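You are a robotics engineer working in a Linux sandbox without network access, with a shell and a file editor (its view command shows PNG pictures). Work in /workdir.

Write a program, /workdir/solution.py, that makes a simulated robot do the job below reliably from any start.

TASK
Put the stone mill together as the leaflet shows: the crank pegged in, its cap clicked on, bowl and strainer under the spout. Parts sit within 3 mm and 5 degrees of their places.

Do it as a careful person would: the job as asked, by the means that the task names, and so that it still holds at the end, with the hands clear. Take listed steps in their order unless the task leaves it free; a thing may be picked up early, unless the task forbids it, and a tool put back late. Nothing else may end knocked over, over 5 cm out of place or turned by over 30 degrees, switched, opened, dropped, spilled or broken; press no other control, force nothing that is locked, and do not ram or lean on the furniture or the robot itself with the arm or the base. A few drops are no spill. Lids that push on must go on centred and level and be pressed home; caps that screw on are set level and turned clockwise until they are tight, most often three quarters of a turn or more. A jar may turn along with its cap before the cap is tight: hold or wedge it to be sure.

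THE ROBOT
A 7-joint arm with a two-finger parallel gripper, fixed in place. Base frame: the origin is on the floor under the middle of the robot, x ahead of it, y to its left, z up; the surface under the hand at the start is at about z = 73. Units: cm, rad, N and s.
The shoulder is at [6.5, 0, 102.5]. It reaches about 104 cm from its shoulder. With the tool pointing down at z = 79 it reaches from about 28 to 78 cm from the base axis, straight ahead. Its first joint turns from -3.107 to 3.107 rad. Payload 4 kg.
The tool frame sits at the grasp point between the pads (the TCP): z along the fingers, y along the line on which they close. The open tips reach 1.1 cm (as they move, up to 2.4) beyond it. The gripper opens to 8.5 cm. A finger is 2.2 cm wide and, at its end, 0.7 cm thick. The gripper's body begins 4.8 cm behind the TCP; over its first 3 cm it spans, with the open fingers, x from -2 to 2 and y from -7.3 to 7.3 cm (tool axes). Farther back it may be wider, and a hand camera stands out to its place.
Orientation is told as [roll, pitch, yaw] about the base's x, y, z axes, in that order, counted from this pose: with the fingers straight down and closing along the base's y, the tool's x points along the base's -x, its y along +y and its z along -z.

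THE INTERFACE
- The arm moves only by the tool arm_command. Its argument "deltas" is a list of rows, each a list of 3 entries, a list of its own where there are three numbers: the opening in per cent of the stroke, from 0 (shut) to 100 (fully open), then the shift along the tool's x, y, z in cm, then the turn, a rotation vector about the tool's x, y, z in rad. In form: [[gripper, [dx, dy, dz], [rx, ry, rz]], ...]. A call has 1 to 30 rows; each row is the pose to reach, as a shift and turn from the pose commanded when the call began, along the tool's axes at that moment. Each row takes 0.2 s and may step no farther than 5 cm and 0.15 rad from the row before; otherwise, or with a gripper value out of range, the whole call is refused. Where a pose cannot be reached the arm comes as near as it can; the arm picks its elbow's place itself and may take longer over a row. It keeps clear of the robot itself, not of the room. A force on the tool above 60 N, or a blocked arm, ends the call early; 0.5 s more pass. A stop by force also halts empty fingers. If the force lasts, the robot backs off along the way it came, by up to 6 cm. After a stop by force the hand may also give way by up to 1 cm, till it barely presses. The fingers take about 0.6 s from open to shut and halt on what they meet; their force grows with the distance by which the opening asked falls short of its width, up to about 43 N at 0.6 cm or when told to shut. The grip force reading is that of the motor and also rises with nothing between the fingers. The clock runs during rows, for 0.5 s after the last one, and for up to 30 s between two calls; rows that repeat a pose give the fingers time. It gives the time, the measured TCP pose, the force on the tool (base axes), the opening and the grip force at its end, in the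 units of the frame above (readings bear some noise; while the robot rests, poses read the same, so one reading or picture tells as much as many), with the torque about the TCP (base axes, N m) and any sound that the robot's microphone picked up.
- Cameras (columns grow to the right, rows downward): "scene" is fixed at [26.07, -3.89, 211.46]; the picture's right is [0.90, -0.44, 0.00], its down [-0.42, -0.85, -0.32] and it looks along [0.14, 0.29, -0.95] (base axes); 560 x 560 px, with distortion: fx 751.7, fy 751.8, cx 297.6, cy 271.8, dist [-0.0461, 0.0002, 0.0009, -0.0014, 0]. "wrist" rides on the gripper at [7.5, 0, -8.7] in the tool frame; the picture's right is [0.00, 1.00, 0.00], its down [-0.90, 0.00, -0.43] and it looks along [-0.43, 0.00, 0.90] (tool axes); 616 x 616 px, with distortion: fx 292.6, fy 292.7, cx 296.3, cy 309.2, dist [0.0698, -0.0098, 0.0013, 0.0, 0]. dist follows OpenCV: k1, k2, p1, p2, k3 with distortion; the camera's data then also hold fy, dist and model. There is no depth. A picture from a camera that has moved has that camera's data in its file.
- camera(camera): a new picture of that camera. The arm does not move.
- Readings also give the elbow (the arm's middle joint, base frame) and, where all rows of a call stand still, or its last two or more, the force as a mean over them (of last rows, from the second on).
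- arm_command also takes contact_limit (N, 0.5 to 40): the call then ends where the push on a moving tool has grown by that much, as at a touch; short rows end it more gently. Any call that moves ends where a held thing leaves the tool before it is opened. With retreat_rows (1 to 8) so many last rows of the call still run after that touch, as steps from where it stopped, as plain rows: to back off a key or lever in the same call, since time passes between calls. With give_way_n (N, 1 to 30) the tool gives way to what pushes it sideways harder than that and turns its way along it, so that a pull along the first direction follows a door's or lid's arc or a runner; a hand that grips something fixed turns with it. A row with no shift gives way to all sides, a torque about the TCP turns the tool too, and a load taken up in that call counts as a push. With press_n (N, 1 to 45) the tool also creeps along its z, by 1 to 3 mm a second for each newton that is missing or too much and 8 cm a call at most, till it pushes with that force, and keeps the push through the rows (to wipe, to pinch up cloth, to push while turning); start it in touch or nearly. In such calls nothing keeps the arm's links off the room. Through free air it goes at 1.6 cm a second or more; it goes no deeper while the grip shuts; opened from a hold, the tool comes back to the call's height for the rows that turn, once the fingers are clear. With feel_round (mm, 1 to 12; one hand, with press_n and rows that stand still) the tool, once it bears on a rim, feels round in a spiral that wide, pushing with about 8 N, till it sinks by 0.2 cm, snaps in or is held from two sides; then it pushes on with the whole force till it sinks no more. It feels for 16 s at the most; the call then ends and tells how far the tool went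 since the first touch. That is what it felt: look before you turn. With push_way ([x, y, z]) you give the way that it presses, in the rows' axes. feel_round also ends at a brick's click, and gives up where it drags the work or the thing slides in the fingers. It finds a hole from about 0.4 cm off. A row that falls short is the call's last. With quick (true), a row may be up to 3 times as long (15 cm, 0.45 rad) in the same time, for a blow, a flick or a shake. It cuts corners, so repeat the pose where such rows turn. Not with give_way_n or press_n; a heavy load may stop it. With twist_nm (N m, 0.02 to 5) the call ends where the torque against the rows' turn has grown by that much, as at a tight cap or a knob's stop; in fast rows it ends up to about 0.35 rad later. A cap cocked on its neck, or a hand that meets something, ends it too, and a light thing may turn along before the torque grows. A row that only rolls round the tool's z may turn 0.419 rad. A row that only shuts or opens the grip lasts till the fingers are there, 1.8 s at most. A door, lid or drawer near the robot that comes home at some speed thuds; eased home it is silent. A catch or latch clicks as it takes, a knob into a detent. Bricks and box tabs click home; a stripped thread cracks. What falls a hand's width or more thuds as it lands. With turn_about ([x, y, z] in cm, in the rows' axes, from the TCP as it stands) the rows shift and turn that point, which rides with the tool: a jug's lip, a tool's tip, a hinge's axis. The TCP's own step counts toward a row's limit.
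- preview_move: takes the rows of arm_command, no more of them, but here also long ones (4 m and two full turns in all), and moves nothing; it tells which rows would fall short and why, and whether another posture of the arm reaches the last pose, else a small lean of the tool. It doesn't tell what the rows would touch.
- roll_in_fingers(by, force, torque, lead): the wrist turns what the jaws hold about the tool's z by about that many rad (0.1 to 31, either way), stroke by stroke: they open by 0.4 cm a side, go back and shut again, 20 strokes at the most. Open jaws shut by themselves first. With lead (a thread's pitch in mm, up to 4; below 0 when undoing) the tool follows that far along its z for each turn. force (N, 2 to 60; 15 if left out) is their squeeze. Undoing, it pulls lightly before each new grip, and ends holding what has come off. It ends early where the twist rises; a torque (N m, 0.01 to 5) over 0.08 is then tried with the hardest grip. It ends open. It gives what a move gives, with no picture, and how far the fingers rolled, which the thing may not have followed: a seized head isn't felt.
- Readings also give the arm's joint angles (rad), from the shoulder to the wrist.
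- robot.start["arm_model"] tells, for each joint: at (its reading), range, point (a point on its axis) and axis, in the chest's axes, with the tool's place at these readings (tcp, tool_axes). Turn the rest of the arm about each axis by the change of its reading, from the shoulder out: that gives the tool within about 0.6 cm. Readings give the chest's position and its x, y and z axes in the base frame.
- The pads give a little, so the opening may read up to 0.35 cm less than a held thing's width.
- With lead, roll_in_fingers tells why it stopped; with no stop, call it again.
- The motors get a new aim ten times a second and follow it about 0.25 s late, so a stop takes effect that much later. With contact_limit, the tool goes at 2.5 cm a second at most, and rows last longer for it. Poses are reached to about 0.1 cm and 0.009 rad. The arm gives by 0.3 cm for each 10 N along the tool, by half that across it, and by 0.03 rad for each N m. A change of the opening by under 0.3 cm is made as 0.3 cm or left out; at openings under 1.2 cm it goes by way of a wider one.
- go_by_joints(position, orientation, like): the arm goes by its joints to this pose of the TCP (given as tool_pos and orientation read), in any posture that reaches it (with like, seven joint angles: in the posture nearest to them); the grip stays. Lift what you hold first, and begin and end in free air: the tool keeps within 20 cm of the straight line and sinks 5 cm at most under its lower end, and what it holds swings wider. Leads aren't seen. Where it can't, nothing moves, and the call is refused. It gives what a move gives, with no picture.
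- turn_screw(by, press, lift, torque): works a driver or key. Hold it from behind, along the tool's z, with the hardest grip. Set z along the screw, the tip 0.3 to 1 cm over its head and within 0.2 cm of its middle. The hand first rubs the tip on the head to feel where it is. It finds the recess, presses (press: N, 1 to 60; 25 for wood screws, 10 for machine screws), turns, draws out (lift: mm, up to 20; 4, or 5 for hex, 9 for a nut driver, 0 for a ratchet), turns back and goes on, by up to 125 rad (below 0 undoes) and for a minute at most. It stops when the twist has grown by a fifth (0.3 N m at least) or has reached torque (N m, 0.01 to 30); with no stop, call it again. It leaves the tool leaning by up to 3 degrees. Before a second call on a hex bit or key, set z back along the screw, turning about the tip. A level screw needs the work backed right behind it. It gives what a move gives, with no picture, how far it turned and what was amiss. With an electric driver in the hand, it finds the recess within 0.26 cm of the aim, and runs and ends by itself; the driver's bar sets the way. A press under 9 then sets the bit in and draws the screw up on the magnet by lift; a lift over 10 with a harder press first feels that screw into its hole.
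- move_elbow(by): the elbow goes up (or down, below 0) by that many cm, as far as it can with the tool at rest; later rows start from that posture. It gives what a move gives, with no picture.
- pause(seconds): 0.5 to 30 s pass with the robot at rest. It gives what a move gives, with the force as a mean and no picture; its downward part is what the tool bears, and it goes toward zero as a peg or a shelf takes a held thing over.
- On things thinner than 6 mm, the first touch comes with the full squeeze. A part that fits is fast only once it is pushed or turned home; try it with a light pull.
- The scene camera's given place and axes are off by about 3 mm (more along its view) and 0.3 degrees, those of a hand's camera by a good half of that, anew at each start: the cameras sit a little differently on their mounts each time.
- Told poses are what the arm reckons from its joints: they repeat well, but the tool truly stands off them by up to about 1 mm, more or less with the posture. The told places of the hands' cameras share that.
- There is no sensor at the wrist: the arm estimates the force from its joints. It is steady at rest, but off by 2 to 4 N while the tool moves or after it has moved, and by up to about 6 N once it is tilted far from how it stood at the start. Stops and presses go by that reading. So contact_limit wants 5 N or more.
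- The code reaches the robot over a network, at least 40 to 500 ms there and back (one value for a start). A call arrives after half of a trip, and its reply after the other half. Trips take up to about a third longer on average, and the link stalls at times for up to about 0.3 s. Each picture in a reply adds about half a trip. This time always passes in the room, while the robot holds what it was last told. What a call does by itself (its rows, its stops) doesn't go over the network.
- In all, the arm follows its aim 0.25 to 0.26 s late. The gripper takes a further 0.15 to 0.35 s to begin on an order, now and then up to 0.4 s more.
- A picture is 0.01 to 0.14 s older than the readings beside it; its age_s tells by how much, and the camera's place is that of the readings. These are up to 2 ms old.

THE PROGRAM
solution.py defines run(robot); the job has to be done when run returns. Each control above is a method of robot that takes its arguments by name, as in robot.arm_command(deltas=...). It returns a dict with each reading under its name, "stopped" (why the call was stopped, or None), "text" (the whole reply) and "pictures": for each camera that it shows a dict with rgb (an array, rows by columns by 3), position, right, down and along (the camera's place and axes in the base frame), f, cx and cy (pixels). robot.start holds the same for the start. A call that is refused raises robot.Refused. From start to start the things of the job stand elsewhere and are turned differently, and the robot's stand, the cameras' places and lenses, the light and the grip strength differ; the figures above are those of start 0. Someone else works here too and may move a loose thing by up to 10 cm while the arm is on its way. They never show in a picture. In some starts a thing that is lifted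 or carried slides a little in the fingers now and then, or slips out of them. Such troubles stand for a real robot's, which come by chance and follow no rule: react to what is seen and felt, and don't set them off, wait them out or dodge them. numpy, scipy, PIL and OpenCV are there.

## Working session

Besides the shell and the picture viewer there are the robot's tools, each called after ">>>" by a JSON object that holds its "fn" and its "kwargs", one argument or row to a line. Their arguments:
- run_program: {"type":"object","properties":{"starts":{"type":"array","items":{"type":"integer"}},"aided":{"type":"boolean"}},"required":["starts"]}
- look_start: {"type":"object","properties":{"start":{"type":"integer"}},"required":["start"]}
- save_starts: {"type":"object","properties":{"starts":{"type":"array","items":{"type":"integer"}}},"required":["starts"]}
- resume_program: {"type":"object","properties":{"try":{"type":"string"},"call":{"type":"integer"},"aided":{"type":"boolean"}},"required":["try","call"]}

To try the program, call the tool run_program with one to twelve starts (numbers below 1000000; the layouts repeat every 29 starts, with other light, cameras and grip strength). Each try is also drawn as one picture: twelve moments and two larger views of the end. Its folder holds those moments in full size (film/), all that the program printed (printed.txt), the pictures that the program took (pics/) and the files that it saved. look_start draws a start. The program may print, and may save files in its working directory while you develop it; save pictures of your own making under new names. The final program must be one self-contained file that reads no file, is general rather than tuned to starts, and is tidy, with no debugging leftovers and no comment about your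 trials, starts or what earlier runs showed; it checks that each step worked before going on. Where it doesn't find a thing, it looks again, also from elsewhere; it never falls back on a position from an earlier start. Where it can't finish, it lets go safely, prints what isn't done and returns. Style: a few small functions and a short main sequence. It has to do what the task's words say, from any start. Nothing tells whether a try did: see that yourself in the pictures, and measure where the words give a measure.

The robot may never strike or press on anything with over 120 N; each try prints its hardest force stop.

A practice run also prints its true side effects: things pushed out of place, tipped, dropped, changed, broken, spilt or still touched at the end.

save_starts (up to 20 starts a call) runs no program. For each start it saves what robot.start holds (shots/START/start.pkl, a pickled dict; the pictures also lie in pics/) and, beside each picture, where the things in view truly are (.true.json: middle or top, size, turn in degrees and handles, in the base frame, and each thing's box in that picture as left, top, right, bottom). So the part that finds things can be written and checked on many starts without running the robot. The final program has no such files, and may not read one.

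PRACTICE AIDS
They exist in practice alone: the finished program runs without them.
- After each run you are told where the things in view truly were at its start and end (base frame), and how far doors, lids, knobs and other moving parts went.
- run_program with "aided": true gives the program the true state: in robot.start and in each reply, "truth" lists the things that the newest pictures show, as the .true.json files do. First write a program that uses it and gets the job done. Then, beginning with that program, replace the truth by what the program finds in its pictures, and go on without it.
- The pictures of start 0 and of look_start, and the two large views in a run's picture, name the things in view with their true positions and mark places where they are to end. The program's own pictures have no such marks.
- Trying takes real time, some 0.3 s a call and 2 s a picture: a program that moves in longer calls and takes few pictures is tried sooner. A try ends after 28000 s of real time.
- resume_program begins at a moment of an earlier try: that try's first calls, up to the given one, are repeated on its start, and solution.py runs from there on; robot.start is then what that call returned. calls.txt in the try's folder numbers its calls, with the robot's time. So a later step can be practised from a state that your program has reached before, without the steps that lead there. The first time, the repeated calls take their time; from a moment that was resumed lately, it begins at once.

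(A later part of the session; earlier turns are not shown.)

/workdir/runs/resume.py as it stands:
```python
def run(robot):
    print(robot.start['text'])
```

```bash
cd /workdir && cat src/g_steps.py
```

```text
# ---------------------------------------------------------------- looking round

BED_TOP = TABLE + 12  # The empty hand travels over this level, as things may have been moved.


def travel(arm, bench, goal, name=None):
    """Goes to the goal over everything, with the named part in the fingers if there is one."""
    points = list(gripper_points(round(arm.width if arm.held else arm.opening, 1)))
    if arm.held:
        points.append(arm.held(corners(name)[::3]))
    relief = bench.relief(without=name) if arm.held else bench.relief(floor=BED_TOP)
    if not arm.follow(route(bench, relief, arm.pose, goal, np.vstack(points), 1.2 if name == "stone" else 3.0)):
        raise Trouble("the arm was stopped on its way")
    arm.raise_elbow()


def clear_of(relief, tool, margin, room):
    """The tool pose, raised till the open hand has this much room over everything."""
    return within_reach(tool + UP * max(0, relief.sunk(tool(np.vstack(gripper_points(OPEN))), margin) + room))


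def overhead(arm, bench, azimuth, radius, z):
    """The tool pose in which the wrist camera looks straight down from about this place."""
    spot = SHOULDER * X + np.clip(radius, 32, 72) * heading(min(azimuth, MAST_AZIMUTH)) + UP * z
    along = bench.table.R @ Y * np.sign(bench.table.inv()(spot)[1])
    spot -= along * max(0, 17 - bench.inboard(spot))
    tool = hand([0, 0, 0], to_polar(Pose(spot))[1], np.radians(25))
    return clear_of(bench.relief(), tool + (spot - tool(arm.mount.p)), 2.0, 5)


def look_from(arm, bench, places, name=None):
    views = []
    for place in places:
        travel(arm, bench, overhead(arm, bench, *place), name)
        views.append(arm.look())
    return views


def untwist(arm, bench):
    """Eases a wrist that is bent to its end, and swings a flipped one back, high over the middle of the table."""
    if arm.reply["joint angles"][5] > 2.02:
        radius, azimuth, z, _, _, twist = to_polar(arm.pose)
        arm.line(from_polar(radius, azimuth, z + 5, 0, 0, twist), contact_limit=12)
    for radius, lean in ((46, 0.8), (48, 0.6), (50, 0.8)):
        if arm.twisted():
            azimuth = min(bench.azimuth, MAST_AZIMUTH - 0.5)
            with suppress(Trouble, arm.robot.Refused):
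                travel(arm, bench, from_polar(radius, azimuth, TABLE + 37, 0, -lean, to_polar(arm.pose)[5]))
            if arm.pose.p[2] > TABLE + 33:
                with suppress(arm.robot.Refused):
                    arm.swing(from_polar(radius, azimuth, TABLE + 37, 0, -lean, 0))


def survey_places(bench, round_number):
    """Camera places over the whole work area; they differ from round to round."""
    turn, out = 0.2 * np.sin(2 * round_number), 6 * (round_number % 3)
    return [(bench.azimuth + turn + aside, radius + out, 117) for aside, radius in
            ((0, 36), (0.5, 36), (-0.6, 36), (-0.35, 58), (0.3, 58))]


def places_round(point):
    radius, azimuth = to_polar(Pose(point))[:2]
    azimuth = min(azimuth, MAST_AZIMUTH - 8 / radius)
    return [(azimuth + aside / radius, radius + out, TABLE + 37) for aside, out in ((-8, -10), (0, 2), (8, -10))]


def shots_from(arm, bench, places):
    """A picture and the tool's pose at each of these places, or as near to it as the arm gets."""
    for place in places:
        with suppress(Trouble):
            travel(arm, bench, overhead(arm, bench, *place))
        yield arm.picture(), arm.pose


def survey(arm, bench):
    """Finds the table, the wrist camera's true place and every thing of the job."""
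    def viewed(shots):
        return [View(picture, tool, arm.mount, arm.width) for picture, tool in shots]

    eye = eye_of(arm.robot.start["pictures"]["scene"])
    bench.azimuth = to_polar(eye * Pose(UP * (TABLE - eye.p[2]) / eye.R[2, 2]))[1] + 0.1
    places = survey_places(bench, 0)
    if (excess := to_polar(arm.pose)[1] - MAST_AZIMUTH + 0.2) > 0:
        arm.follow([arm.pose.turned(-UP * angle, SHOULDER) for angle in np.linspace(0, excess, 14)])
    with suppress(arm.robot.Refused):
        arm.swing(overhead(arm, bench, *places[0]))
    shots = list(shots_from(arm, bench, places[:3]))
    arm.mount = calibrate([picture for picture, _ in shots], arm.mount, arm.width)
    views = viewed(shots)
    bench.table, bench.half_length = find_table(views)
    for number, least in enumerate((LIKELY, FAIR, FOUND, FOUND)):
        views += viewed(shots_from(arm, bench, survey_places(bench, number) if number else places[3:]))
        if not (missing := detect_all(bench, views, least)):
            break
    else:
        raise Failure("these were not found: " + ", ".join(missing))
    bench.site = bench.poses["bed"]
    bench.ground = map_clutter(bench, views)


def search(arm, bench, name, holding=None):
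    """Finds a thing again: round where it last was, then ever more widely. Returns the views taken."""
    near, views = bench.poses[name](middle(name)), []
    for number, places in enumerate([places_round(near)] + [survey_places(bench, k) for k in range(3)]):
        views += look_from(arm, bench, places, holding)
        match = detect(bench, views, name, *((near, 22) if number == 0 else ()))
        if name in PART and PART[name].parent in bench.mounted:
            placed = in_place(bench, views, PART[name])
            match = placed if placed.score > max(match.score, FAIR) else match
        if match.score > (LIKELY, FAIR, FOUND, FOUND)[number]:
            bench.move(name, match.pose)
            bench.site = match.pose if name == "bed" else bench.site
            bench.lost.discard(name)
            return views
    raise Failure(f"the {name} was not found again")


# ---------------------------------------------------------------- measuring at close range

# How far each part of the mill may be shifted and turned from its seat.
PLAY = {"bed": [0.15, 0.15, 0.06, 0.001, 0.001, 0.005], "stone": [0.12, 0.12, 0.005, 0.001, 0.001, 0.05],
        "crank": [0.15, 0.15, 0.02, 0.005, 0.005, 0.02], "spindle": [0.08, 0.08, 0.03, 0.01, 0.01, 0],
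        "bush": [0.07, 0.07, 0.03, 0, 0, 0], "bowl": [0.15, 0.15, 0.03, 0, 0, 0]}


def measure_mill(bench, views, name):
    """Measures the bed and each part on it up to the named one. Tells whether that one was seen."""
    if name != "bed":
        measure_mill(bench, views, PART[name].parent)
    starts = [bench.site if name == "bed" else bench.place_of(PART[name])]
    if name == "stone":
        last, centred = bench.poses[name], starts[0].p
        starts = [upright(p, last.yaw) for p in ([*last.p[:2], centred[2]], centred)]
    reaches = (4, 3, 2, 2) if name == "bed" else (8, 5, 3, 2, 2)
    match = best_of(judge(views, name, start, bench.solids(without=name), PLAY[name], reaches) for start in starts)
    if match.score > FOUND:
        bench.move(name, match.pose)
    return match.score > FOUND


def measure_held(arm, bench, view, part):
    """Measures how the part sits in the fingers, where it may have slid."""
    pads = view.tool(UP * (tip_reach(part.width) - 1))
    x, y, z = view.tool.R.T

    def attempt(shift, turn):
        pose = (view.tool * arm.held).turned(turn * y, pads) + shift
        slack = [np.r_[move, 0, 0, 0] for move in (0.15 * x, 0.05 * y, 0.15 * z)]
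        slack += [np.r_[np.cross(axis, pose.p - pads), axis] for axis in (0.01 * x, 0.04 * y, 0.01 * z)]
        return judge([view], part.name, pose, bench.solids(without=part.name), slack)

    match = attempt(0 * z, 0)
    if match.score < LIKELY:
        slid = best_of(attempt(along * z + across * x, turn) for along, across, turn in
                       ((0.5, 0, 0), (1, 0, 0), (-0.5, 0, 0), (0, 0.5, 0), (0, -0.5, 0),
                        (0, 0, 0.15), (0, 0, -0.15), (0.3, 0, 0.3), (0.3, 0, -0.3)))
        match = slid if slid.score > 1.2 * match.score + 0.05 else match
    if match.score > ABSENT:
        arm.held = view.tool.inv() * match.pose
    bench.poses[part.name] = view.tool * arm.held
    return match.score > ABSENT


def bush_is_empty(bench, views):
    """Whether bronze shows where the pin would hide it."""
    axis = bench.place_of(PART["pin"])(UP * np.linspace(2.6, 4.2, 17)[:, None])
    return any(np.sort(lookup(view.chances["bronze"], view.project(axis))[0])[-4] > 0.8 for view in views)


def in_place(bench, views, part):
    """Fits a part in its place, which it may fall short of."""
    measure_mill(bench, views, part.parent)
    place = bench.place_of(part)
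    if part.name == "pin" and bush_is_empty(bench, views):
        return Match(place, 0.0)
    if part.name == "stone":
        place = upright(place.p, bench.poses["stone"].yaw)
    way = place.R @ part.way
    slack = [np.r_[move, 0, 0, 0] for move in (0.08 * X, 0.08 * Y, 0.04 * UP, 0.3 * way)]
    slack += [np.r_[0, 0, 0, turn] for turn in (0.01 * X, 0.01 * Y, 0.03 * UP)]
    return first_or_best((judge(views, part.name, place + shift, bench.solids(without=part.name), slack)
                          for shift in [0 * way, -0.6 * way, *ring(0.2, 0, count=4)]), CERTAIN)


def misfit(bench, part):
    """How far a part is short of its place, beside it, and tilted or turned from it."""
    place = bench.place_of(part)
    off = place.inv() * turned_like(part.name, bench.poses[part.name], place)
    return -off.p @ part.way, np.linalg.norm(np.cross(off.p, part.way)), np.linalg.norm(turn_of(off.R))


def entered(bench, part):
    short, beside, _ = misfit(bench, part)
    return short < part.depth - 0.3 and beside < 0.4 and bench.poses[part.name].R[2, 2] ** 2 > 0.98


def seated(arm, bench, part):
    if part.name == "cap":
        return arm.clicked
    short, beside, angle = misfit(bench, part)
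    return short < (0.18 if part.name == "crank" else 0.28) and beside < 0.3 and angle < 0.075


def review(arm, bench):
    """Looks at the mill from three sides, and strikes off the parts that have left their places."""
    views = look_from(arm, bench, places_round(bench.poses["bed"](5 * X)))
    for name, later in UNSECURED.items():
        if name in bench.mounted and later not in bench.mounted:
            match = in_place(bench, views, PART[name])
            bench.move(name, match.pose)
            if match.score < ABSENT:
                bench.lost.add(name)
            if name in bench.lost or not seated(arm, bench, PART[name]):
                bench.mounted.remove(name)


# ---------------------------------------------------------------- handling parts

def make_plan(bench, part):
    relief = bench.relief(without=part.name)
    plan = plan_mounting(bench, relief, part)
    if part.name == "stone" and not entered(bench, part):
        lifting = overload(plan.pose * plan.grasp) + 1 if plan.pose else np.inf
        if lifting > DRAGGING + 1:
            plan = cheapest([plan._replace(cost=lifting), plan_hooking(bench, relief, part)])
    elif plan.cost == np.inf and part.waist:
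        plan = plan_righting(bench, relief, part)
    if plan.cost == np.inf and not entered(bench, part):
        plan = plan_sliding(bench, relief, part)
    if plan.cost == np.inf:
        raise Trouble("the fingers cannot get at it")
    return plan


def over(plan, name, room):
    """The plan's grasp, raised till the finger tips are this far above the part."""
    tool = plan.pose * plan.grasp
    tips = tool(gripper_points(round(plan.width, 1))[0])[:, 2].min()
    return within_reach(tool + UP * (plan.pose(corners(name))[:, 2].max() + room - tips))


def hover(arm, bench, plan, name):
    """Brings the open hand close over a part and returns its view. From higher up it first checks the things around."""
    low = clear_of(bench.relief(), over(plan, name, 2.5), 0.75, 1)
    travel(arm, bench, clear_of(bench.relief(floor=BED_TOP), low, 0.75, CLEARANCE))
    view = arm.look()
    take_stock(bench, [view], but=name)
    if bench.lost:
        raise Trouble("these have been moved: " + ", ".join(bench.lost))
    if arm.pose.p[2] < low.p[2] + 1:
        return view
    if not arm.line(low, contact_limit=12):
        raise Trouble("the hand met something")
    return arm.look()


def approach(arm, bench, part):
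    """Hovers over the part, measures it, and returns the plan for it as it lies."""
    for _ in range(3):
        plan = make_plan(bench, part)
        views = [hover(arm, bench, plan, part.name)]
        match = first_or_best((refit(bench, views, part.name, plan.pose + shift, 0.5)
                               for shift in [0 * UP, *ring(0.8, 0, count=6)]), LIKELY)
        if match.score < LIKELY:
            match = best_of([match, detect(bench, views, part.name, plan.pose(middle(part.name)), 3)])
        if match.score < FOUND:
            bench.decoys[part.name].append(plan.pose)
            raise Trouble("it is not where it was")
        pose = bench.poses[part.name] = turned_like(part.name, match.pose, plan.pose)
        if apart(part.name, pose, plan.pose) < 0.8:
            return plan._replace(pose=pose)
    raise Trouble("it could not be measured")


def lower_onto(arm, plan, name, shift):
    """Brings the open fingers down round the part. Returns how far above the planned grasp they stopped.

    The stone's feed hole leaves the finger little room, so there it is also tried a little to each side.
    """
    arm.grip(opening_for(plan.width))
    for aside in (0, 0.14, -0.14, 0.28, -0.28) if name == "stone" else (0,):
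        goal = plan.pose * plan.grasp * Pose(aside * X) + shift
        above = over(plan, name, 0.6) * Pose(aside * X) + shift
        if not arm.follow(between(arm.pose, above, 1.0) + between(above, goal, 0.4), contact_limit=10):
            arm.line(arm.pose + UP * 0.15)
        if (short := arm.pose.p[2] - goal.p[2]) < (1.0 if name == "stone" else 0.5):
            return short
    raise Trouble("the fingers met something")


def take(arm, bench, part, plan):
    """Grips the part. On the stone, the inner finger goes down the middle of the feed hole."""
    goal, shift = plan.pose * plan.grasp, np.zeros(3)
    if part.name == "stone":
        shift = plan.pose.R @ X * np.sign(plan.grasp.p[0]) * ((opening_for(part.width) - part.width) / 2 - 0.13)
    goal += UP * lower_onto(arm, plan, part.name, shift)
    arm.opening = 0
    arm.line(goal)
    arm.grip(0)
    if abs(arm.width - plan.width) > 0.5:
        bench.decoys[part.name].append(plan.pose)
        raise Trouble("the fingers did not close on it")
    arm.held = Pose([*goal.p[:2], arm.pose.p[2]], goal.R).inv() * plan.pose


def release(arm, bench, part):
    """Opens the fingers a little, lifts them off the part, and then opens them wide."""
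    if arm.held:
        bench.move(part.name, arm.pose * arm.held)
    arm.grip(arm.width + (0.4 if part.name == "stone" else 1.4))
    arm.line(clear_of(bench.relief(without=part.name), arm.pose + UP * 5, 0.75, 1))
    arm.grip(OPEN)


def slide(arm, bench, part, plan):
    """Draws a part over the table, with open fingers hooked behind it or with shut ones pressed on it."""
    lower_onto(arm, plan, part.name, 0 * UP)
    if plan.width:
        arm.line(arm.pose + (plan.shift + 1.4 * unit(plan.shift)), 0.4, contact_limit=30)
        arm.line(arm.pose + -unit(plan.shift))
    else:
        arm.press(-UP, 8)
        arm.press(-UP, 20 if part.name == "stone" else 8, between(arm.pose, arm.pose + plan.shift, 0.4))
        arm.line(arm.pose + UP, 0.3)
    bench.poses[part.name] = plan.pose + plan.shift
    release(arm, bench, part)


def set_down(arm, bench, part, target):
    travel(arm, bench, target * arm.held.inv() + UP * 2, part.name)
    measure_held(arm, bench, arm.look(), part)
    goal = target * arm.held.inv()
    arm.line(goal + UP * 0.5)
    arm.line(goal + UP * -0.25, 0.1, contact_limit=5)
    release(arm, bench, part)
    bench.poses[part.name] = target


def standing_off(bench, part, gap):
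    """The shift from a part's place to where it is this far from going in. Bowl and strainer clear the spout."""
    outward = bench.poses["bed"].R @ X * (2 + gap) * (part.name in DISHES)
    return outward - bench.poses[part.parent].R @ part.way * (part.depth + gap)


def carry_to_mill(arm, bench, part):
    """Brings the held part near its place. Tells whether the mill is seen where it was."""
    place = best_place(bench, bench.relief(without=part.name), part, arm.held.inv())
    if not place.pose:
        raise Trouble("it cannot go in as it is held")
    gap = 4 if part.name == "cap" else 2
    travel(arm, bench, place.pose * arm.held.inv() + standing_off(bench, part, gap), part.name)
    bench.poses[part.name] = arm.pose * arm.held
    return measure_mill(bench, [arm.look()], "bed")


def aim(arm, bench, part):
    """Measures the held part and the mill. Returns the tool pose at which the part is in its place."""
    view = arm.look()
    if not measure_held(arm, bench, view, part):
        raise Trouble("it is not in the fingers as it should be")
    measure_mill(bench, [view], part.parent)
    pose, place = bench.poses[part.name], bench.place_of(part)
    if part.name in ROUND + ("stone",):
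        place = place * upright([0, 0, 0], (place.inv() * pose).yaw)
    return (place * SAG.inv() if part.name == "crank" else place) * arm.held.inv()


def push_in(arm, bench, part, goal):
    """Pushes the held part toward its place and tells whether it got there. The crank is rocked so as not to jam."""
    way = bench.poses[part.parent].R @ part.way
    arm.line(goal + way * 0.3, 0.15, contact_limit=5 if part.name in DISHES else 8)
    short = (goal.p - arm.pose.p) @ way
    if part.name == "crank" and short < part.depth - 0.5:
        crank = arm.pose * arm.held
        arm.press(way, 12, [arm.pose.turned(0.03 * np.sin(2 * phase) * crank.R @ Y, crank([2.5, 0, 1]))
                            for phase in np.linspace(0, 2 * np.pi, 17)])
    elif short > 0.3 and part.name not in DISHES + ("cap",):
        arm.press(way, 12)
    measure_held(arm, bench, arm.look(), part)
    return misfit(bench, part)[0] < 0.45 or seated(arm, bench, part)


def steer_stone(arm, bench):
    """Turns and shifts the held stone on its pin till it is centred, with its socket away from the spout.

    It is swayed to and fro meanwhile, so that friction does not hold it back.
    """
    for _ in range(3):
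        bench.move("stone", arm.pose * arm.held)
        measure_mill(bench, [arm.look()], "stone")
        pose, place = bench.poses["stone"], bench.place_of(PART["stone"])
        arm.held = arm.pose.inv() * pose
        angle, shift = free_turn(bench, arm.pose, arm.width, wrap(place.yaw - pose.yaw)), (place.p - pose.p) * (X + Y)
        if abs(angle) < 0.01 and np.linalg.norm(shift) < 0.08:
            return
        turns = np.r_[np.linspace(0, angle, int(abs(angle) / 0.07) + 2), angle + 0.04 * np.sin(around(12)), angle]
        arm.follow([arm.pose.turned(UP * turn, pose.p) + shift for turn in turns])


def click_cap(arm):
    """Presses the cap ever harder until it is heard to snap on, or the crank gives way. Then eases off."""
    start = arm.pose
    for force in (13, 17, 22, 28):
        if not arm.clicked and start.p[2] - arm.pose.p[2] < 0.8:
            arm.press(-UP, force)
    arm.press(-UP, 3)


def insert(arm, bench, part):
    """Carries the held part to the mill and puts it in. Where it meets a rim, it is tried a little to each side."""
    if not carry_to_mill(arm, bench, part):
        measure_mill(bench, search(arm, bench, "bed", part.name), part.parent)
        carry_to_mill(arm, bench, part)
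    for ahead, aside in 0.13 * np.array([(0, 0), (1, 0), (-1, 0), (0, 1), (0, -1), (2, 0), (-2, 0)]):
        for _ in range(4):
            before, goal = arm.pose, aim(arm, bench, part)
            arm.line(within_reach(goal + standing_off(bench, part, 0.5)))
            if np.linalg.norm(arm.pose.p - before.p) < 0.2:
                break
        way = bench.poses[part.parent].R @ part.way
        goal += ahead * np.cross(way, goal.R @ Y) + aside * goal.R @ Y
        arm.line(goal + way * -(part.depth + 0.4))
        if push_in(arm, bench, part, goal):
            return
        arm.line(goal + way * -(part.depth + 1.4), 0.5)
    raise Trouble("it does not go in")


def handle(arm, bench, part):
    """Does the next thing that brings a part nearer to its place."""
    plan = approach(arm, bench, part)
    if plan.shift is not None:
        return slide(arm, bench, part, plan)
    take(arm, bench, part, plan)
    if plan.target:
        return set_down(arm, bench, part, plan.target)
    if entered(bench, part):
        push_in(arm, bench, part, aim(arm, bench, part))
    else:
        arm.line(within_reach(arm.pose + UP * 2.5), 0.6)
        insert(arm, bench, part)
    if part.name == "stone":
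        steer_stone(arm, bench)
    if part.name == "cap":
        click_cap(arm)
    release(arm, bench, part)
    match = in_place(bench, [arm.look()], part)
    if match.score < FOUND:
        raise Trouble("it is not in its place")
    bench.poses[part.name] = match.pose


def let_go(arm, bench, part):
    """Frees the hand; a part that is not yet on the mill is first set down, in an open place if that can be."""
    if arm.held:
        bench.poses[part.name] = arm.pose * arm.held
    if arm.held and not arm.slipped() and not entered(bench, part):
        relief = bench.relief(without=part.name)
        holding = [Plan(0, None, arm.held.inv(), arm.width)]
        plan = cheapest(ways_down(bench, relief, holding, resting_poses(part.name)[:1],
                                  free_spots(bench, relief, arm.pose.p)))
        with suppress(Trouble, arm.robot.Refused):
            if plan.target:
                return set_down(arm, bench, part, plan.target)
            arm.line(arm.pose + UP * (TABLE + 2 - arm.pose.p[2]), contact_limit=5)
    release(arm, bench, part)


def centre_stone(arm, bench):
    """Work on the crank shifts and turns the stone within its play. This sets it right again."""
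    for _ in range(3):
        with suppress(Trouble):
            measure_mill(bench, look_from(arm, bench, places_round(bench.poses["bed"](-3 * X))), "crank")
            _, beside, angle = misfit(bench, STONE_BY_RIM)
            if beside < 0.12 and angle < 0.014:
                return
            crank = bench.poses["bed"].inv() * bench.poses["crank"]
            travel(arm, bench, over(make_plan(bench, STONE_BY_RIM), "stone", 2.5))
            measure_mill(bench, [arm.look()], "stone")
            bench.move("crank", bench.poses["bed"] * crank)
            take(arm, bench, STONE_BY_RIM, make_plan(bench, STONE_BY_RIM))
            steer_stone(arm, bench)
        release(arm, bench, STONE_BY_RIM)


# ---------------------------------------------------------------- the job

MOST_STEPS = 20


def advance(arm, bench, part):
    """Does the next step for this part: finding again what is lost, or handling it."""
    untwist(arm, bench)
    arm.clicked &= part.name == "cap"
    if arm.clicked:
        bench.lost.discard("cap")
    if bench.lost:
        name = min(bench.lost, key=THINGS.index)
        take_stock(bench, search(arm, bench, name), but=name)
        if not bench.lost and len(bench.mounted) > 1:
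            review(arm, bench)
        return
    if not seated(arm, bench, part):
        handle(arm, bench, part)
    if seated(arm, bench, part):
        bench.mounted.add(part.name)
        if part.name == "cap":
            centre_stone(arm, bench)
        if not bench.to_do():
            review(arm, bench)


def assemble(arm, bench):
    """Mounts the parts in their order. After a trouble the hand is freed and the part is looked for anew."""
    steps = Counter()
    while bench.to_do():
        part = bench.to_do()[0]
        steps[part.name] += 1
        if steps[part.name] > MOST_STEPS:
            raise Failure(f"the {part.name} could not be put in its place")
        try:
            advance(arm, bench, part)
        except (Trouble, arm.robot.Refused) as trouble:
            print(f"{part.name}: {trouble}")
            let_go(arm, bench, part)
            bench.lost.add(part.name)


def run(robot):
    arm, bench = Arm(robot), Bench()
    try:
        survey(arm, bench)
        assemble(arm, bench)
        print("The mill is put together.")
    except (Failure, robot.Refused) as failure:
        if arm.held:
            let_go(arm, bench, bench.to_do()[0])
        print(f"Stopped, as {failure}. Not done: {', '.join(part.name for part in bench.to_do())}.")
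```

```bash
cd /workdir && cat src/c_vision.py; cat dev/build.sh; cat dev/sub.py; ls dev
```

```text
# ---------------------------------------------------------------- measuring in pictures

# Each material's stretch, and its width, in the plane of log(R/G) and log(B/G) counted from the table's green.
COLOURS = {"table": ((0, -0.04), (0, 0.04), 0.045), "grey": ((0.15, 0.27), (0.22, 0.18), 0.04),
           "blue": ((0.03, 0.42), (-0.25, 0.65), 0.09), "pale": ((0.28, -0.03), (0.45, -0.27), 0.045),
           "wood": ((0.44, 0.03), (0.62, -0.28), 0.04), "bronze": ((0.42, -0.42), (0.5, -1.1), 0.1),
           "red": ((0.62, 0.16), (0.95, -0.05), 0.1)}


class View:
    """A picture of the wrist camera, with the tool's pose and opening as it was taken."""

    def __init__(self, picture, tool, mount, width):
        self.rgb = picture["rgb"].astype(np.float32)
        self.tool, self.eye = tool, tool * mount
        self.focal = np.array([picture["f"], picture["fy"]])
        self.centre = np.array([picture["cx"], picture["cy"]])
        self.dist = np.array(picture["dist"], float)
        self.blinds = [(solid, tool) for solid in gripper(round(width, 1))[:7]]

    @cached_property
    def chances(self):
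        """For each material, a picture of the chance that a pixel shows it."""
        light = np.log(cv2.GaussianBlur(self.rgb, (0, 0), 0.7) + 6)
        tint = light[..., ::2] - light[..., 1:2]
        green = (tint[..., 0] < -0.02) & (tint[..., 1] < -0.12) & (light[..., 1] > 3.5)
        tint -= np.median(tint[green], 0) if green.mean() > 0.01 else (-0.13, -0.28)
        likely = {}
        for name, (start, end, width) in COLOURS.items():
            off, along = tint - np.float32(start), np.float32(end) - np.float32(start)
            off -= (off @ along / (along @ along)).clip(0, 1)[..., None] * along
            likely[name] = (1 + (off ** 2).sum(2) / (6 * width ** 2)) ** -4
        total = sum(likely.values()) + 0.01
        chances = {name: value / total for name, value in likely.items()}
        bright = light.mean(2)
        darker = cv2.resize(cv2.medianBlur((bright[::4, ::4] * 40).astype(np.uint8), 25), bright.shape) / 40 - bright
        chances["dark"] = np.float32((darker - 0.3) / 0.4).clip(0, 1)
        patches = ndimage.label(chances["red"] > 0.5)[0]
        chances["card"] = np.float32((patches > 0) & (np.bincount(patches.ravel())[patches] > 10000))
        if chances["card"].any():
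            duller = np.average(light[..., 0], weights=chances["card"]) - light[..., 0]
            chances["red"] *= 1 - chances["card"] * (1.6 - 4 * duller).clip(0, 1)
        chances["grey"] += chances["blue"] * (bright > 5.1)
        stony = np.percentile(bright[chances["grey"] >= 0.5 * chances["grey"].max()], 90)
        chances["gleam"] = cv2.dilate(chances["grey"] * (7 * (bright - stony) - 0.7).clip(0, 1), np.ones((3, 3)))
        chances["steel"] = chances["grey"]
        return chances

    def flat(self, points):
        local = (points - self.eye.p) @ self.eye.R
        return local[..., :2] / np.maximum(local[..., 2:], 0.1)

    def project(self, points):
        x, y = np.moveaxis(self.flat(points), -1, 0)
        k1, k2, p1, p2 = self.dist[:4]
        r = np.minimum(x * x + y * y, 4)
        gain = 1 + k1 * r + k2 * r * r
        return np.stack([x * gain + 2 * p1 * x * y + p2 * (r + 2 * x * x),
                         y * gain + p1 * (r + 2 * y * y) + 2 * p2 * x * y], -1) * self.focal + self.centre

    def sees(self, points, others=()):
        """Which points are in the picture, and behind neither the gripper nor the others."""
        pixels = self.project(points)
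        seen = ((pixels > 4) & (pixels < len(self.rgb) - 5)).all(1)
        for solid, pose in self.blinds + list(others):
            back = pose.inv()
            seen &= ~solid.hides(back(self.eye.p), back(points), 0.02)
        return seen


def sample(image, pixels):
    pixels = pixels.astype(np.float32)
    return cv2.remap(image, pixels[..., 0], pixels[..., 1], cv2.INTER_CUBIC, borderMode=cv2.BORDER_REPLICATE)


def lookup(image, pixels):
    """The image at these pixels, and whether they lie in it."""
    index = np.rint(pixels).astype(int)
    kept = index.clip(0, len(image) - 1)
    return image[kept[..., 1], kept[..., 0]], (kept == index).all(-1)


def contour(points, flat):
    """Evenly spaced points round the outline of convex points that project to flat, and its outward normals."""
    order = cv2.convexHull(flat.astype(np.float32), returnPoints=False)[:, 0]
    order = np.r_[order, order[0]]
    run = np.r_[0, np.cumsum(np.linalg.norm(np.diff(flat[order], axis=0), axis=1))] + 1e-9
    at = np.linspace(0, run[-1], int(np.clip(run[-1] / 1.5, 16, 300)), endpoint=False)
    columns = np.c_[points, flat][order].T
    before, here, after = (np.column_stack([np.interp((at + d) % run[-1], run, column) for column in columns])
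                           for d in (-1, 0, 1))
    along = unit((after - before)[:, 3:])
    return here[:, :3], np.c_[along[:, 1], -along[:, 0]]


def outline(view, shape, pose, others=()):
    """The points of a thing's edges that the view shows, their normals and the colour within them."""
    found, eye = [], pose.inv()(view.eye.p)
    for piece in list(shape.solids) + list(shape.marks):
        solid = isinstance(piece, Solid)
        points = piece.points if solid else piece
        points, normals = contour(points, view.flat(pose(points)) * view.focal)
        nearer = points + 0.15 * unit(eye - points)
        keep = np.ones(len(points), bool)
        for own in shape.solids:
            if own is not piece:
                keep &= ~own.hides(eye, nearer, 0.0)
                if solid and own.colour == piece.colour:
                    keep &= ~own.hides(eye, points + 3 * unit(points - eye), 0.03)
        if shape.mouth and not solid:
            keep |= shape.mouth.hides(eye, points, 0.0)
        keep &= view.sees(pose(nearer), others)
        found.append((points[keep], normals[keep], np.full(keep.sum(), piece.colour if solid else None, object)))
    return [np.concatenate(column) for column in zip(*found)]


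def nearest_edges(view, pixels, normals, colours, reach):
    """Offset along each normal to the likeliest edge, best one where the colour ends, and that edge's strength."""
    steps = np.arange(-reach - 1.5, reach + 1.6, 0.5)
    lines = pixels[:, None] + steps[:, None] * normals[:, None]
    strips = ndimage.gaussian_filter1d(sample(view.rgb, lines), 1.5, axis=0)
    own = np.zeros(lines.shape[:2])
    for colour in set(colours) - {None}:
        own[colours == colour] = sample(view.chances[colour], lines[colours == colour])
    ending = -7.5 * ndimage.gaussian_filter1d(own, 3, axis=1, order=1, mode="nearest")
    slope = 2 * ndimage.gaussian_filter1d(strips, 1.2, axis=1, order=1)
    grey = slope.mean(2, keepdims=True)
    edge = np.sqrt(grey[..., 0] ** 2 + 4 * ((slope - grey) ** 2).sum(2))
    if reach > 8:
        edge = 10 * ending.clip(0)
    peaks = edge * (edge == ndimage.maximum_filter1d(edge, 3, axis=1))
    peaks[:, :2] = peaks[:, -2:] = 0
    appeal = np.sqrt(peaks) * (1 + 2 * ending.clip(-0.25, 1)) * np.exp(-0.5 * (steps / reach) ** 2)
    best = appeal.argmax(1).clip(1, len(steps) - 2)
    rows = np.arange(len(best))
    a, b, c = (edge[rows, best + d] for d in (-1, 0, 1))
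    return steps[best] + 0.25 * np.clip((a - c) / (a - 2 * b + c - 1e-6), -1, 1), peaks[rows, best]


def fit(views, shape, pose, slack, others=(), reaches=(8, 5, 3, 2, 2)):
    """Lays a thing's outline onto the pictures' edges.

    The rows of slack are the shifts and turns that the pose is likely to be off by.
    Returns the pose and the share of the outline that has an edge under it.
    """
    slack = np.diag(slack) if np.ndim(slack) == 1 else np.array(slack)
    amounts = np.zeros(len(slack))
    for reach in reaches:
        now, rows = pose.nudged(amounts @ slack), []
        for view in views:
            points, normals, colours = outline(view, shape, now, others)
            if len(points) >= 8:
                pixels = view.project(now(points))
                moves = [((view.project(now.nudged(s * 1e-3)(points)) - pixels) * normals).sum(1) * 1e3
                         for s in slack]
                rows.append(np.column_stack(moves + list(nearest_edges(view, pixels, normals, colours, reach))))
        if not rows:
            return pose, 0.0
        rows = np.vstack(rows)
        moves, offsets, trust = rows[:, :-2], rows[:, -2], np.minimum(rows[:, -1] / 6, 1) ** 2
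        step = np.zeros(len(slack))
        for scale in reach / np.arange(1, 5):
            weighted = moves.T * trust / (1 + ((offsets - moves @ step) / scale) ** 2) ** 2 / 4
            step = np.linalg.solve(weighted @ moves + np.eye(len(slack)), weighted @ offsets - amounts)
        amounts += step
    return pose.nudged(amounts @ slack), float(np.mean((trust > 0.3) & (abs(offsets - moves @ step) < 1)))


def calibrate(pictures, mount, width):
    """The wrist camera's true place on the tool, from where it shows the open finger pads."""
    views = [View(picture, Pose(), mount, width) for picture in pictures]
    for view in views:
        view.blinds = [(Solid([[x, side * (width / 2 + y), z] for x in (-wide, wide) for y in (near, 2) for z in span]),
                        Pose()) for side in (-1, 1)
                       for wide, near, span in ((1.2, 0.6, (0.1, -3)), (1.3, -0.1, (-2.4, -4)))]
    pose, _ = fit(views, Shape(gripper(width)[:2]), Pose(), [0.3, 0.3, 0.4, 0.003, 0.003, 0.003])
    return pose.inv() * mount


#!/bin/bash
cd /workdir; cat src/*.py dev/draw.py dev/logged.py > solution.py
if [ -n "$1" ]; then cat dev/inject.py >> solution.py; echo "$1" >> solution.py; fi
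python3 -m py_compile solution.py
def sub(f,a,b):
    import glob
    f=glob.glob('/workdir/src/%s_*.py'%f)[0] if len(f)==1 else f
    s=open(f).read(); assert s.count(a)==1,(f,a,s.count(a)); open(f,'w').write(s.replace(a,b))
_all.py
aided.py
base0.py
build.sh
cam.py
colours.pkl
crop.py
data.py
dims.py
dims2.py
draw.py
e039.txt
ends.py
env.py
errs.py
good.txt
inject.py
lg.sh
lib.py
logged.py
m1.py
m2.py
mont.py
ov.py
ov2.py
pr.sh
reg.py
resume.py
slips.py
snap.py
sub.py
surveyonly.py
t1.py
t10.py
t11.py
t12.py
t13.py
t14.py
t15.py
t16.py
t17.py
t18.py
t19.py
t2.py
t20.py
t21.py
t22.py
t23.py
t24.py
t3.py
t30.py
t31.py
t32.py
t33.py
t34.py
t35.py
t36.py
t37.py
t38.py
t39.py
t4.py
t40.py
t41.py
t42.py
t5.py
t6.py
t7.py
t8.py
t9.py
truth.py
verdict.py
vis0.py
world.py
```

```bash
cd /workdir && cat dev/logged.py; cat dev/inject.py; cat dev/resume.py; cat dev/lg.sh; ls runs | tail -50; head -c 1500 runs/041_start117/trace.txt
```

```text
import time as _time
SHORT={'mill bed':'bed','bronze bush':'bush','pivot pin':'pin','upper millstone':'stone','crank arm':'crank','locking peg':'peg','crank spindle':'spindle','crank grip':'grip','bean hopper':'hopper','soy milk bowl':'bowl','strainer':'strainer','spindle cap':'cap','peg block':'block'}
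LIMIT=1100; TRACE=[]; LOG=[]; IMS=[]; TRUE={}; ARM=[]; VIEWS=[]
def note(*a): LOG.append('%5.0f '%(ARM[0].reply['time_s'] if ARM else 0)+' '.join(('%.2f'%x if isinstance(x,float) else str(x)) for x in a))
def terr(n,pose):
    t=TRUE.get(n)
    if not t or pose is None: return ''
    return 'err %s tilt %d'%(pose(middle(n))-t['centre'],t['tilt'])+(' yaw %.0f'%np.degrees(wrap(pose.yaw-np.radians(t['yaw']))) if n not in ROUND else '')
KNOWN=('time_s','tool_pos','orientation','ft_force','ft_torque','grip_width','gripper_force','joint angles','elbow','chest position','chest axes',"joints allow a turn about the tool's z of",'truth','mean force','stops so far')
_note=Arm.note
def anote(self,reply):
    ARM[:]=[self]; self.reply=reply
    odd=[re.sub(r'(\d\.\d\d)\d+',r'\1',l)[:150] for l in reply['text'].split('\n') if l and not l.startswith(KNOWN) and 'picture' not in l and '.png' not in l]
    odd=[l.replace('the force on the tool changed by as much as was asked','contact').split('; the commanded')[0] for l in odd]
    if odd and reply['time_s']>0: note('    !',odd,'F',np.array(reply['ft_force']),'z %.1f'%reply['tool_pos'][2],'w',reply['grip_width'])
    TRACE.append('%d %.1f %s F %s T %s w %.2f %s'%(len(TRACE),reply['time_s'],np.array(reply['tool_pos']),np.array(reply['ft_force']),np.array(reply['ft_torque']),reply['grip_width'],odd or '')+' q %s'%np.array(reply['joint angles']))
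    if reply['time_s']>LIMIT: raise Failure('dev time limit')
    _note(self,reply)
Arm.note=anote
class Spy:
    def __init__(s,r): s.r=r
    def __getattr__(s,k): return getattr(s.r,k)
    def camera(s,**k):
        reply=s.r.camera(**k)
        for t in reply.get('truth') or []:
            if t['name'] in SHORT: TRUE[SHORT[t['name']]]=t
        return reply
def wrapfn(name,after):
    f=globals()[name]
    def g(*a,**k):
        r=f(*a,**k); after(r,*a,**k); return r
    globals()[name]=g
def pic(view,n,pose,bench,label):
    if pose is not None: IMS.append(show(view,SHAPES[n],pose,220,bench.solids(without=n),'%s %s %.0f'%(label,n,ARM[0].reply['time_s'])))
LAST={}
wrapfn('judge',lambda r,views,n,*a,**k: LAST.__setitem__(n,max(r.score,LAST.get(n,0))))
def score(n): return 's%.2f'%LAST.pop(n,-1)
def nearest(views,pose): return min(views,key=lambda v:np.linalg.norm(v.project(pose.p)-[300,220]))
def a_detect(r,bench,views,n,*a,**k):
    LAST.clear()
    if r.score<.6 or len(views)!=5 or r.pose.tilt>.05: note('detect',n,r.pose,r.score,terr(n,r.pose)); r.pose and pic(nearest(views,r.pose),n,r.pose,bench,'det')
wrapfn('detect',a_detect)
def a_refit(r,bench,views,n,pose,shift):
    if not STOCK and len(views)==1 and shift==.5 and (r.score>.45 or LAST.get('v') is not views): LAST.clear(); LAST['v']=views; note('  hover',n,r.pose,r.score,'moved %.2f'%apart(n,pose,r.pose),terr(n,r.pose)); pic(views[0],n,r.pose,bench,'hov')
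wrapfn('refit',a_refit)
STOCK=[]; _stock=take_stock
def take_stock(bench,views,but=None):
    STOCK.append(1); _stock(bench,views,but); STOCK.clear(); LAST.clear()
    if bench.lost: note('  stock: lost',[(n,terr(n,bench.poses[n])) for n in bench.lost])
wrapfn('make_plan',lambda r,bench,part: note('plan',part.name,r.cost,'lean %.0f'%np.degrees(np.pi-(r.pose*r.grasp).tilt),'w',r.width,'target',r.target,'shift',r.shift,'q',np.array(ARM[0].reply['joint angles'])))
def a_take(r,arm,bench,part,plan): note('  took',part.name,'w',arm.width,'short %.2f'%(arm.pose.p-(plan.pose*plan.grasp).p)[2]); LAST['held']=arm.held
wrapfn('take',a_take)
def a_held(r,arm,bench,view,part):
    d=LAST.get('held',arm.held); LAST['held']=arm.held; n=part.name
    note('  held',n,score(n),'slid',arm.held(UP*part.tips)-d(UP*part.tips),np.degrees(turn_of(arm.held.R@d.R.T)).round(1),'misfit',np.array(misfit(bench,part)) if part.parent in bench.poses else '',terr(n,bench.poses[n])); pic(view,n,bench.poses[n],bench,'held')
wrapfn('measure_held',a_held)
MILL=[]
def a_mill(r,bench,view,n): MILL.append(n+' '+score(n)+(' '+terr(n,bench.poses[n]) if TRUE else ''))
wrapfn('measure_mill',a_mill)
_aim=aim
def aim(*a):
    try: return _aim(*a)
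    finally: note('    mill',' | '.join(MILL)); MILL.clear()
wrapfn('push_in',lambda r,arm,bench,part,goal: note('  pushed',part.name,r,'left %.2f'%((goal.p-arm.pose.p)@bench.poses[part.parent].R@part.way),'F',np.array(arm.reply['ft_force'])))
def a_place(r,bench,views,part):
    n=part.name; old=bench.poses[n]; bench.poses[n]=r.pose; note('  in_place',n,r.score,'misfit',np.array(misfit(bench,part)),terr(n,r.pose),' | '.join(MILL)); bench.poses[n]=old; MILL.clear(); LAST.clear(); pic(nearest(views,r.pose),n,r.pose,bench,'in')
wrapfn('in_place',a_place)
wrapfn('review',lambda r,arm,bench: note('  reviewed; to do',[p.name for p in bench.to_do()][:3],bench.lost))
wrapfn('click_cap',lambda r,arm: note('  clicked',arm.clicked))
_swing=Arm.swing
def aswing(self,goal):
    q=self.reply['joint angles']
    try: _swing(self,goal)
    except Exception as e: note('  swing refused',str(e)[:200]); raise
    note('  swing',np.array(q),np.array(self.reply['joint angles']))
Arm.swing=aswing
_raise=Arm.raise_elbow
def araise(self):
    q=self.reply['joint angles']; p=self.pose; _raise(self)
    if q is not self.reply['joint angles']: note('  elbow',np.array(q),np.array(self.reply['joint angles']),self.pose.p-p.p)
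Arm.raise_elbow=araise
def rel():
    if not TRUE: return ''
    b=TRUE['bed']; y=np.radians(b['yaw']); o=upright(np.array(b['centre'])-5.5*heading(y),y).inv()
    return 'true %s y%.0f pin t%d'%(o(TRUE['stone']['centre'])[:2],np.degrees(wrap(np.radians(TRUE['stone']['yaw'])-y)),min(TRUE['pin']['tilt'],180-TRUE['pin']['tilt']))
def a_steer(r,arm,bench): note('  steered',np.array(misfit(bench,PART['stone'])),rel(),' | '.join(MILL)); MILL.clear()
wrapfn('steer_stone',a_steer); wrapfn('centre_stone',a_steer)
import pickle as _pickle
BENCH=[]; LOOKS=[]
_binit=Bench.__init__
def binit(self): _binit(self); BENCH[:]=[self]
Bench.__init__=binit
def flat(p): return p and (p.p,p.R)
_picture=Arm.picture
def apicture(self):
    r=_picture(self); b=BENCH[0]
    LOOKS.append(dict(t=self.reply['time_s'],tool=flat(self.pose),width=self.width,held=flat(self.held),poses={n:flat(p) for n,p in b.poses.items()},seats=[p.name for p in PARTS if p.name in b.mounted],site=flat(b.site),true=dict(TRUE)))
    return r
Arm.picture=apicture
_print=print
def print(*a): note('##',*a); _print('%.0f'%ARM[0].reply['time_s'],*a)
_run=run
def run(robot):
    t0=_time.process_time()
    try: _run(Spy(robot))
    finally:
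        note('cpu',_time.process_time()-t0)
        b=BENCH[0]; _pickle.dump(dict(looks=LOOKS,mount=flat(ARM[0].mount),table=flat(b.table),half=b.half_length,azimuth=b.azimuth,ground=b.ground.astype('f2'),poses={n:flat(p) for n,p in b.poses.items()}),open('looks.pkl','wb'))
        open('trace.txt','w').write('\n'.join(TRACE)+'\n')
        open('log.txt','w').write('\n'.join(LOG)+'\n')
        for k in range(0,len(IMS),40): cv2.imwrite('dbg%d.png'%(k//40),tile(IMS[k:k+40],8))
_insert=insert
def insert(arm,bench,part):
    todo=DROP.get(part.name)
    if not todo: return _insert(arm,bench,part)
    how=DROP.pop(part.name); relief=bench.relief(without=part.name)
    if how[0]=='board':     # lay it along the bed's board, this far from it
        rest=resting_poses(part.name)[how[2]]; bed=bench.poses['bed']; side=np.sign(bed.inv()(SHOULDER)[1])
        half=np.abs(rest(corners(part.name))[:,1]).max(); best=None
        spots=[bed([x,side*(8.8+half+2.0),0]) for x in range(-4,16,2)]; spots.sort(key=lambda s:-sum(map_at(relief.gaps(TABLE+.3),s+bed.R@X*d-bed.R@Y*-side*2).clip(None,4) for d in (-4,0,4)))
        for spot in spots:
            ts=[e for yaw in (0,np.pi) for e in equivalents(part.name,upright([*spot[:2],TABLE],bed.yaw+yaw)*rest,True)]
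            best=cheapest(Plan(effort(bench,relief,t*arm.held.inv()+UP*2.2,arm.width,2),t) for t in ts)
            if best.pose: break
        note('inject: board',best.pose)
        t=best.pose+bed.R@Y*-side*(2.0-how[1])
        travel(arm,bench,t*arm.held.inv()+UP*2.2,part.name); arm.grip(arm.width+1); bench.poses[part.name]=t
        raise Trouble('injected lay')
    h,lean=how; spot=free_spots(bench,relief,arm.pose.p)[0]
    travel(arm,bench,hand(spot+UP*(h+4),to_polar(Pose(spot))[1]+(spot[0]*7%2-1),np.radians(lean)),part.name)
    arm.grip(OPEN); bench.poses[part.name]=Pose(spot)
    raise Trouble('injected drop')
import random as _random
SLIPS=[]; _carry=carry_to_mill; _follow=Arm.follow; ARMED=[]
def carry_to_mill(arm,bench,part):
    if part.name in SLIPS: SLIPS.remove(part.name); ARMED.append(part.name)
    return _carry(arm,bench,part)
def afollow(self,poses,**o):
    if not ARMED: return _follow(self,poses,**o)
    n=ARMED.pop(); poses=between(self.pose,poses[0],4.5)+poses[1:]; k=_random.randrange(1,len(poses)); note('inject: slip',n,k,len(poses),poses[k].p,'mill',BENCH[0].poses['bed'].p)
    if k>20: _follow(self,poses[:k-10]); poses=between(self.pose,poses[k-10],4.5)[-1:]+poses[k-9:]; k=10
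    poses=(poses+poses[-1:]*4)[:k+3]; wide=min(100,(self.width+.6)/OPEN*100); held=self.held; self.held=None
    self.note(self.robot.arm_command(deltas=[[0. if i<k-1 else float(wide),s.p.tolist(),turn_of(s.R).tolist()] for i,s in enumerate(self.pose.inv()*p for p in poses)]))
    self.held=held; self.reply={**self.reply,'stopped':'the held thing left the tool'}
    raise Trouble('injected slip')
Arm.follow=afollow
_letgo=let_go; TROUBLES=Counter()
def let_go(arm,bench,part):
    TROUBLES[part.name]+=1
    if TROUBLES[part.name]>5: raise Failure('dev: too many troubles')
    _letgo(arm,bench,part)
"""resume.py RUN T [lost,names] [extra code]: build solution.py that restores the bench of the look at time T; prints the call to resume from."""
import sys,pickle,base64,zlib,subprocess
run,T=sys.argv[1],float(sys.argv[2]); lost=sys.argv[3].split(',') if len(sys.argv)>3 and sys.argv[3] else []
D=pickle.load(open(f'/workdir/runs/{run}/looks.pkl','rb')); k=max(i for i,l in enumerate(D['looks']) if l['t']<=T+.6); l=D['looks'][k]
calls=[c.split() for c in open(f'/workdir/runs/{run}/calls.txt')]; cams=[c for c in calls if 'camera' in c]
cam=min(cams,key=lambda c:abs(float(c[1])-l['t']-.2))
S=dict(l=l,mount=D['mount'],table=D['table'],half=D['half'],azimuth=D['azimuth'],ground=D['ground'],lost=lost); l.pop('true')
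subprocess.run(['/workdir/dev/build.sh']+sys.argv[4:5])
open('/workdir/solution.py','a').write('''
import base64,zlib
S=_pickle.loads(zlib.decompress(base64.b64decode(%r)))
def survey(arm,b):
    l=S['l']; arm.mount=Pose(*S['mount']); b.table=Pose(*S['table']); b.half_length=S['half']; b.azimuth=S['azimuth']; b.ground=S['ground'].astype('f4')
    b.poses={n:Pose(*p) for n,p in l['poses'].items()}; b.mounted|=set(l['seats']); b.site=Pose(*l['site']); b.lost=set(S['lost'])
_run2=run
class Again(Spy): pass
def run(robot):
    r=Spy(robot); r.start={**robot.pause(seconds=.5),'pictures':robot.camera(camera='wrist')['pictures']}; _run2(r)
'''%base64.b64encode(zlib.compress(pickle.dumps(S))))
print(run,cam,'held' if l['held'] else '',l['t'])
#!/bin/bash
# lg.sh RUN T0 T1 [regex]
awk -v a=$2 -v b=$3 '$1>=a && $1<=b' /workdir/runs/$1/log.txt | grep -E "${4:-.}" | sed -E 's/ +/ /g; s/tilt 0 //g; s/yaw -?0( |$)//g; s/0\.([0-9])/.\1/g; s/stopped in row/row/; s/the tool went since the first touch/went/' | cut -c1-${W:-210}
034_start71
034_start72
034_start73
034_start74
034_start75
034_start76
034_start77
034_start78
035_start72
036_start72
037_start78
038_start79
038_start80
038_start81
038_start82
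038_start83
038_start84
038_start85
038_start86
038_start87
038_start91
038_start93
038_start94
039_start100
039_start101
039_start102
039_start103
039_start104
039_start105
039_start106
039_start107
039_start108
039_start109
039_start110
039_start111
040_start84
040_start91
041_start112
041_start113
041_start114
041_start115
041_start116
041_start117
041_start118
041_start119
041_start120
041_start121
041_start122
041_start123
resume.py
0 0.0 [ 35.05  29.78 104.94] F [0. 0. 0.] T [0. 0. 0.] w 8.52  q [ 0.78  0.26 -0.02  1.54  0.01  1.34  2.34]
1 7.5 [ 29.1   23.52 105.88] F [ 1.3  0.7 -0.4] T [ 0.26  0.15 -0.09] w 8.52  q [ 0.74 -0.24 -0.04  2.12 -0.02  0.83  0.03]
2 8.9 [ 29.11  23.51 105.87] F [ 1.3  0.6 -0.2] T [ 0.3   0.06 -0.06] w 8.52  q [ 0.74 -0.24 -0.03  2.12 -0.03  0.83  0.04]
3 11.5 [ 19.54  30.05 105.84] F [ 1.7  0.2 -0.8] T [0.24 0.12 0.05] w 8.52  q [ 0.93 -0.24 -0.16  2.11 -0.08  0.84  0.09]
4 15.9 [ 38.33   6.34 105.68] F [-0.4  0.5 -1. ] T [ 0.17 -0.11 -0.11] w 8.52  q [ 0.45 -0.25  0.2   2.12  0.09  0.83 -0.1 ]
5 20.5 [ 55.64  23.66 105.67] F [ 0.3 -1.2 -1.2] T [0.46 0.04 0.06] w 8.52  q [ 0.58  0.28  0.19  1.59 -0.1   0.84  0.08]
6 25.3 [ 31.29  48.79 105.62] F [ 1.   0.6 -1. ] T [ 0.22 -0.06  0.04] w 8.52  q [ 1.02  0.29 -0.09  1.58  0.04  0.84 -0.04]
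7 54.0 [33.16 38.7  88.63] F [2.  1.6 1.1] T [-0.04  0.34 -0.06] w 8.52  q [ 0.84  0.56 -0.18  1.65  0.12  0.94  0.66]
8 58.8 [33.22 38.79 80.1 ] F [1.6 0.  0.5] T [ 0.18  0.26 -0.03] w 8.52  q [ 0.86  0.7  -0.16  1.73  0.16  0.72  0.63]
9 60.9 [33.23 38.8  80.14] F [ 1.6 -0.1  0.7] T [ 0.19  0.24 -0.02] w 3.60  q [ 0.85  0.7  -0.16  1.73  0.16  0.72  0.63]
10 63.3 [33.23 38.76 76.87] F [1.6 0.4 0.9] T [ 0.03  0.12 -0.02] w 3.60  q [ 0.86  0.76 -0.14  1.75  0.17  0.64  0.62]
11 64.8 [33.19 38.78 76.9 ] F [1.4 0.1 1.3] T [ 0.24  0.1  -0.12] w 2.01  q [ 0.87  0.76 -0.14  1.75  0.18  0.64  0.61]
12 65.8 [33.19 38.77 76.9 ] F [1.5 0.2 1.4] T [ 0
```

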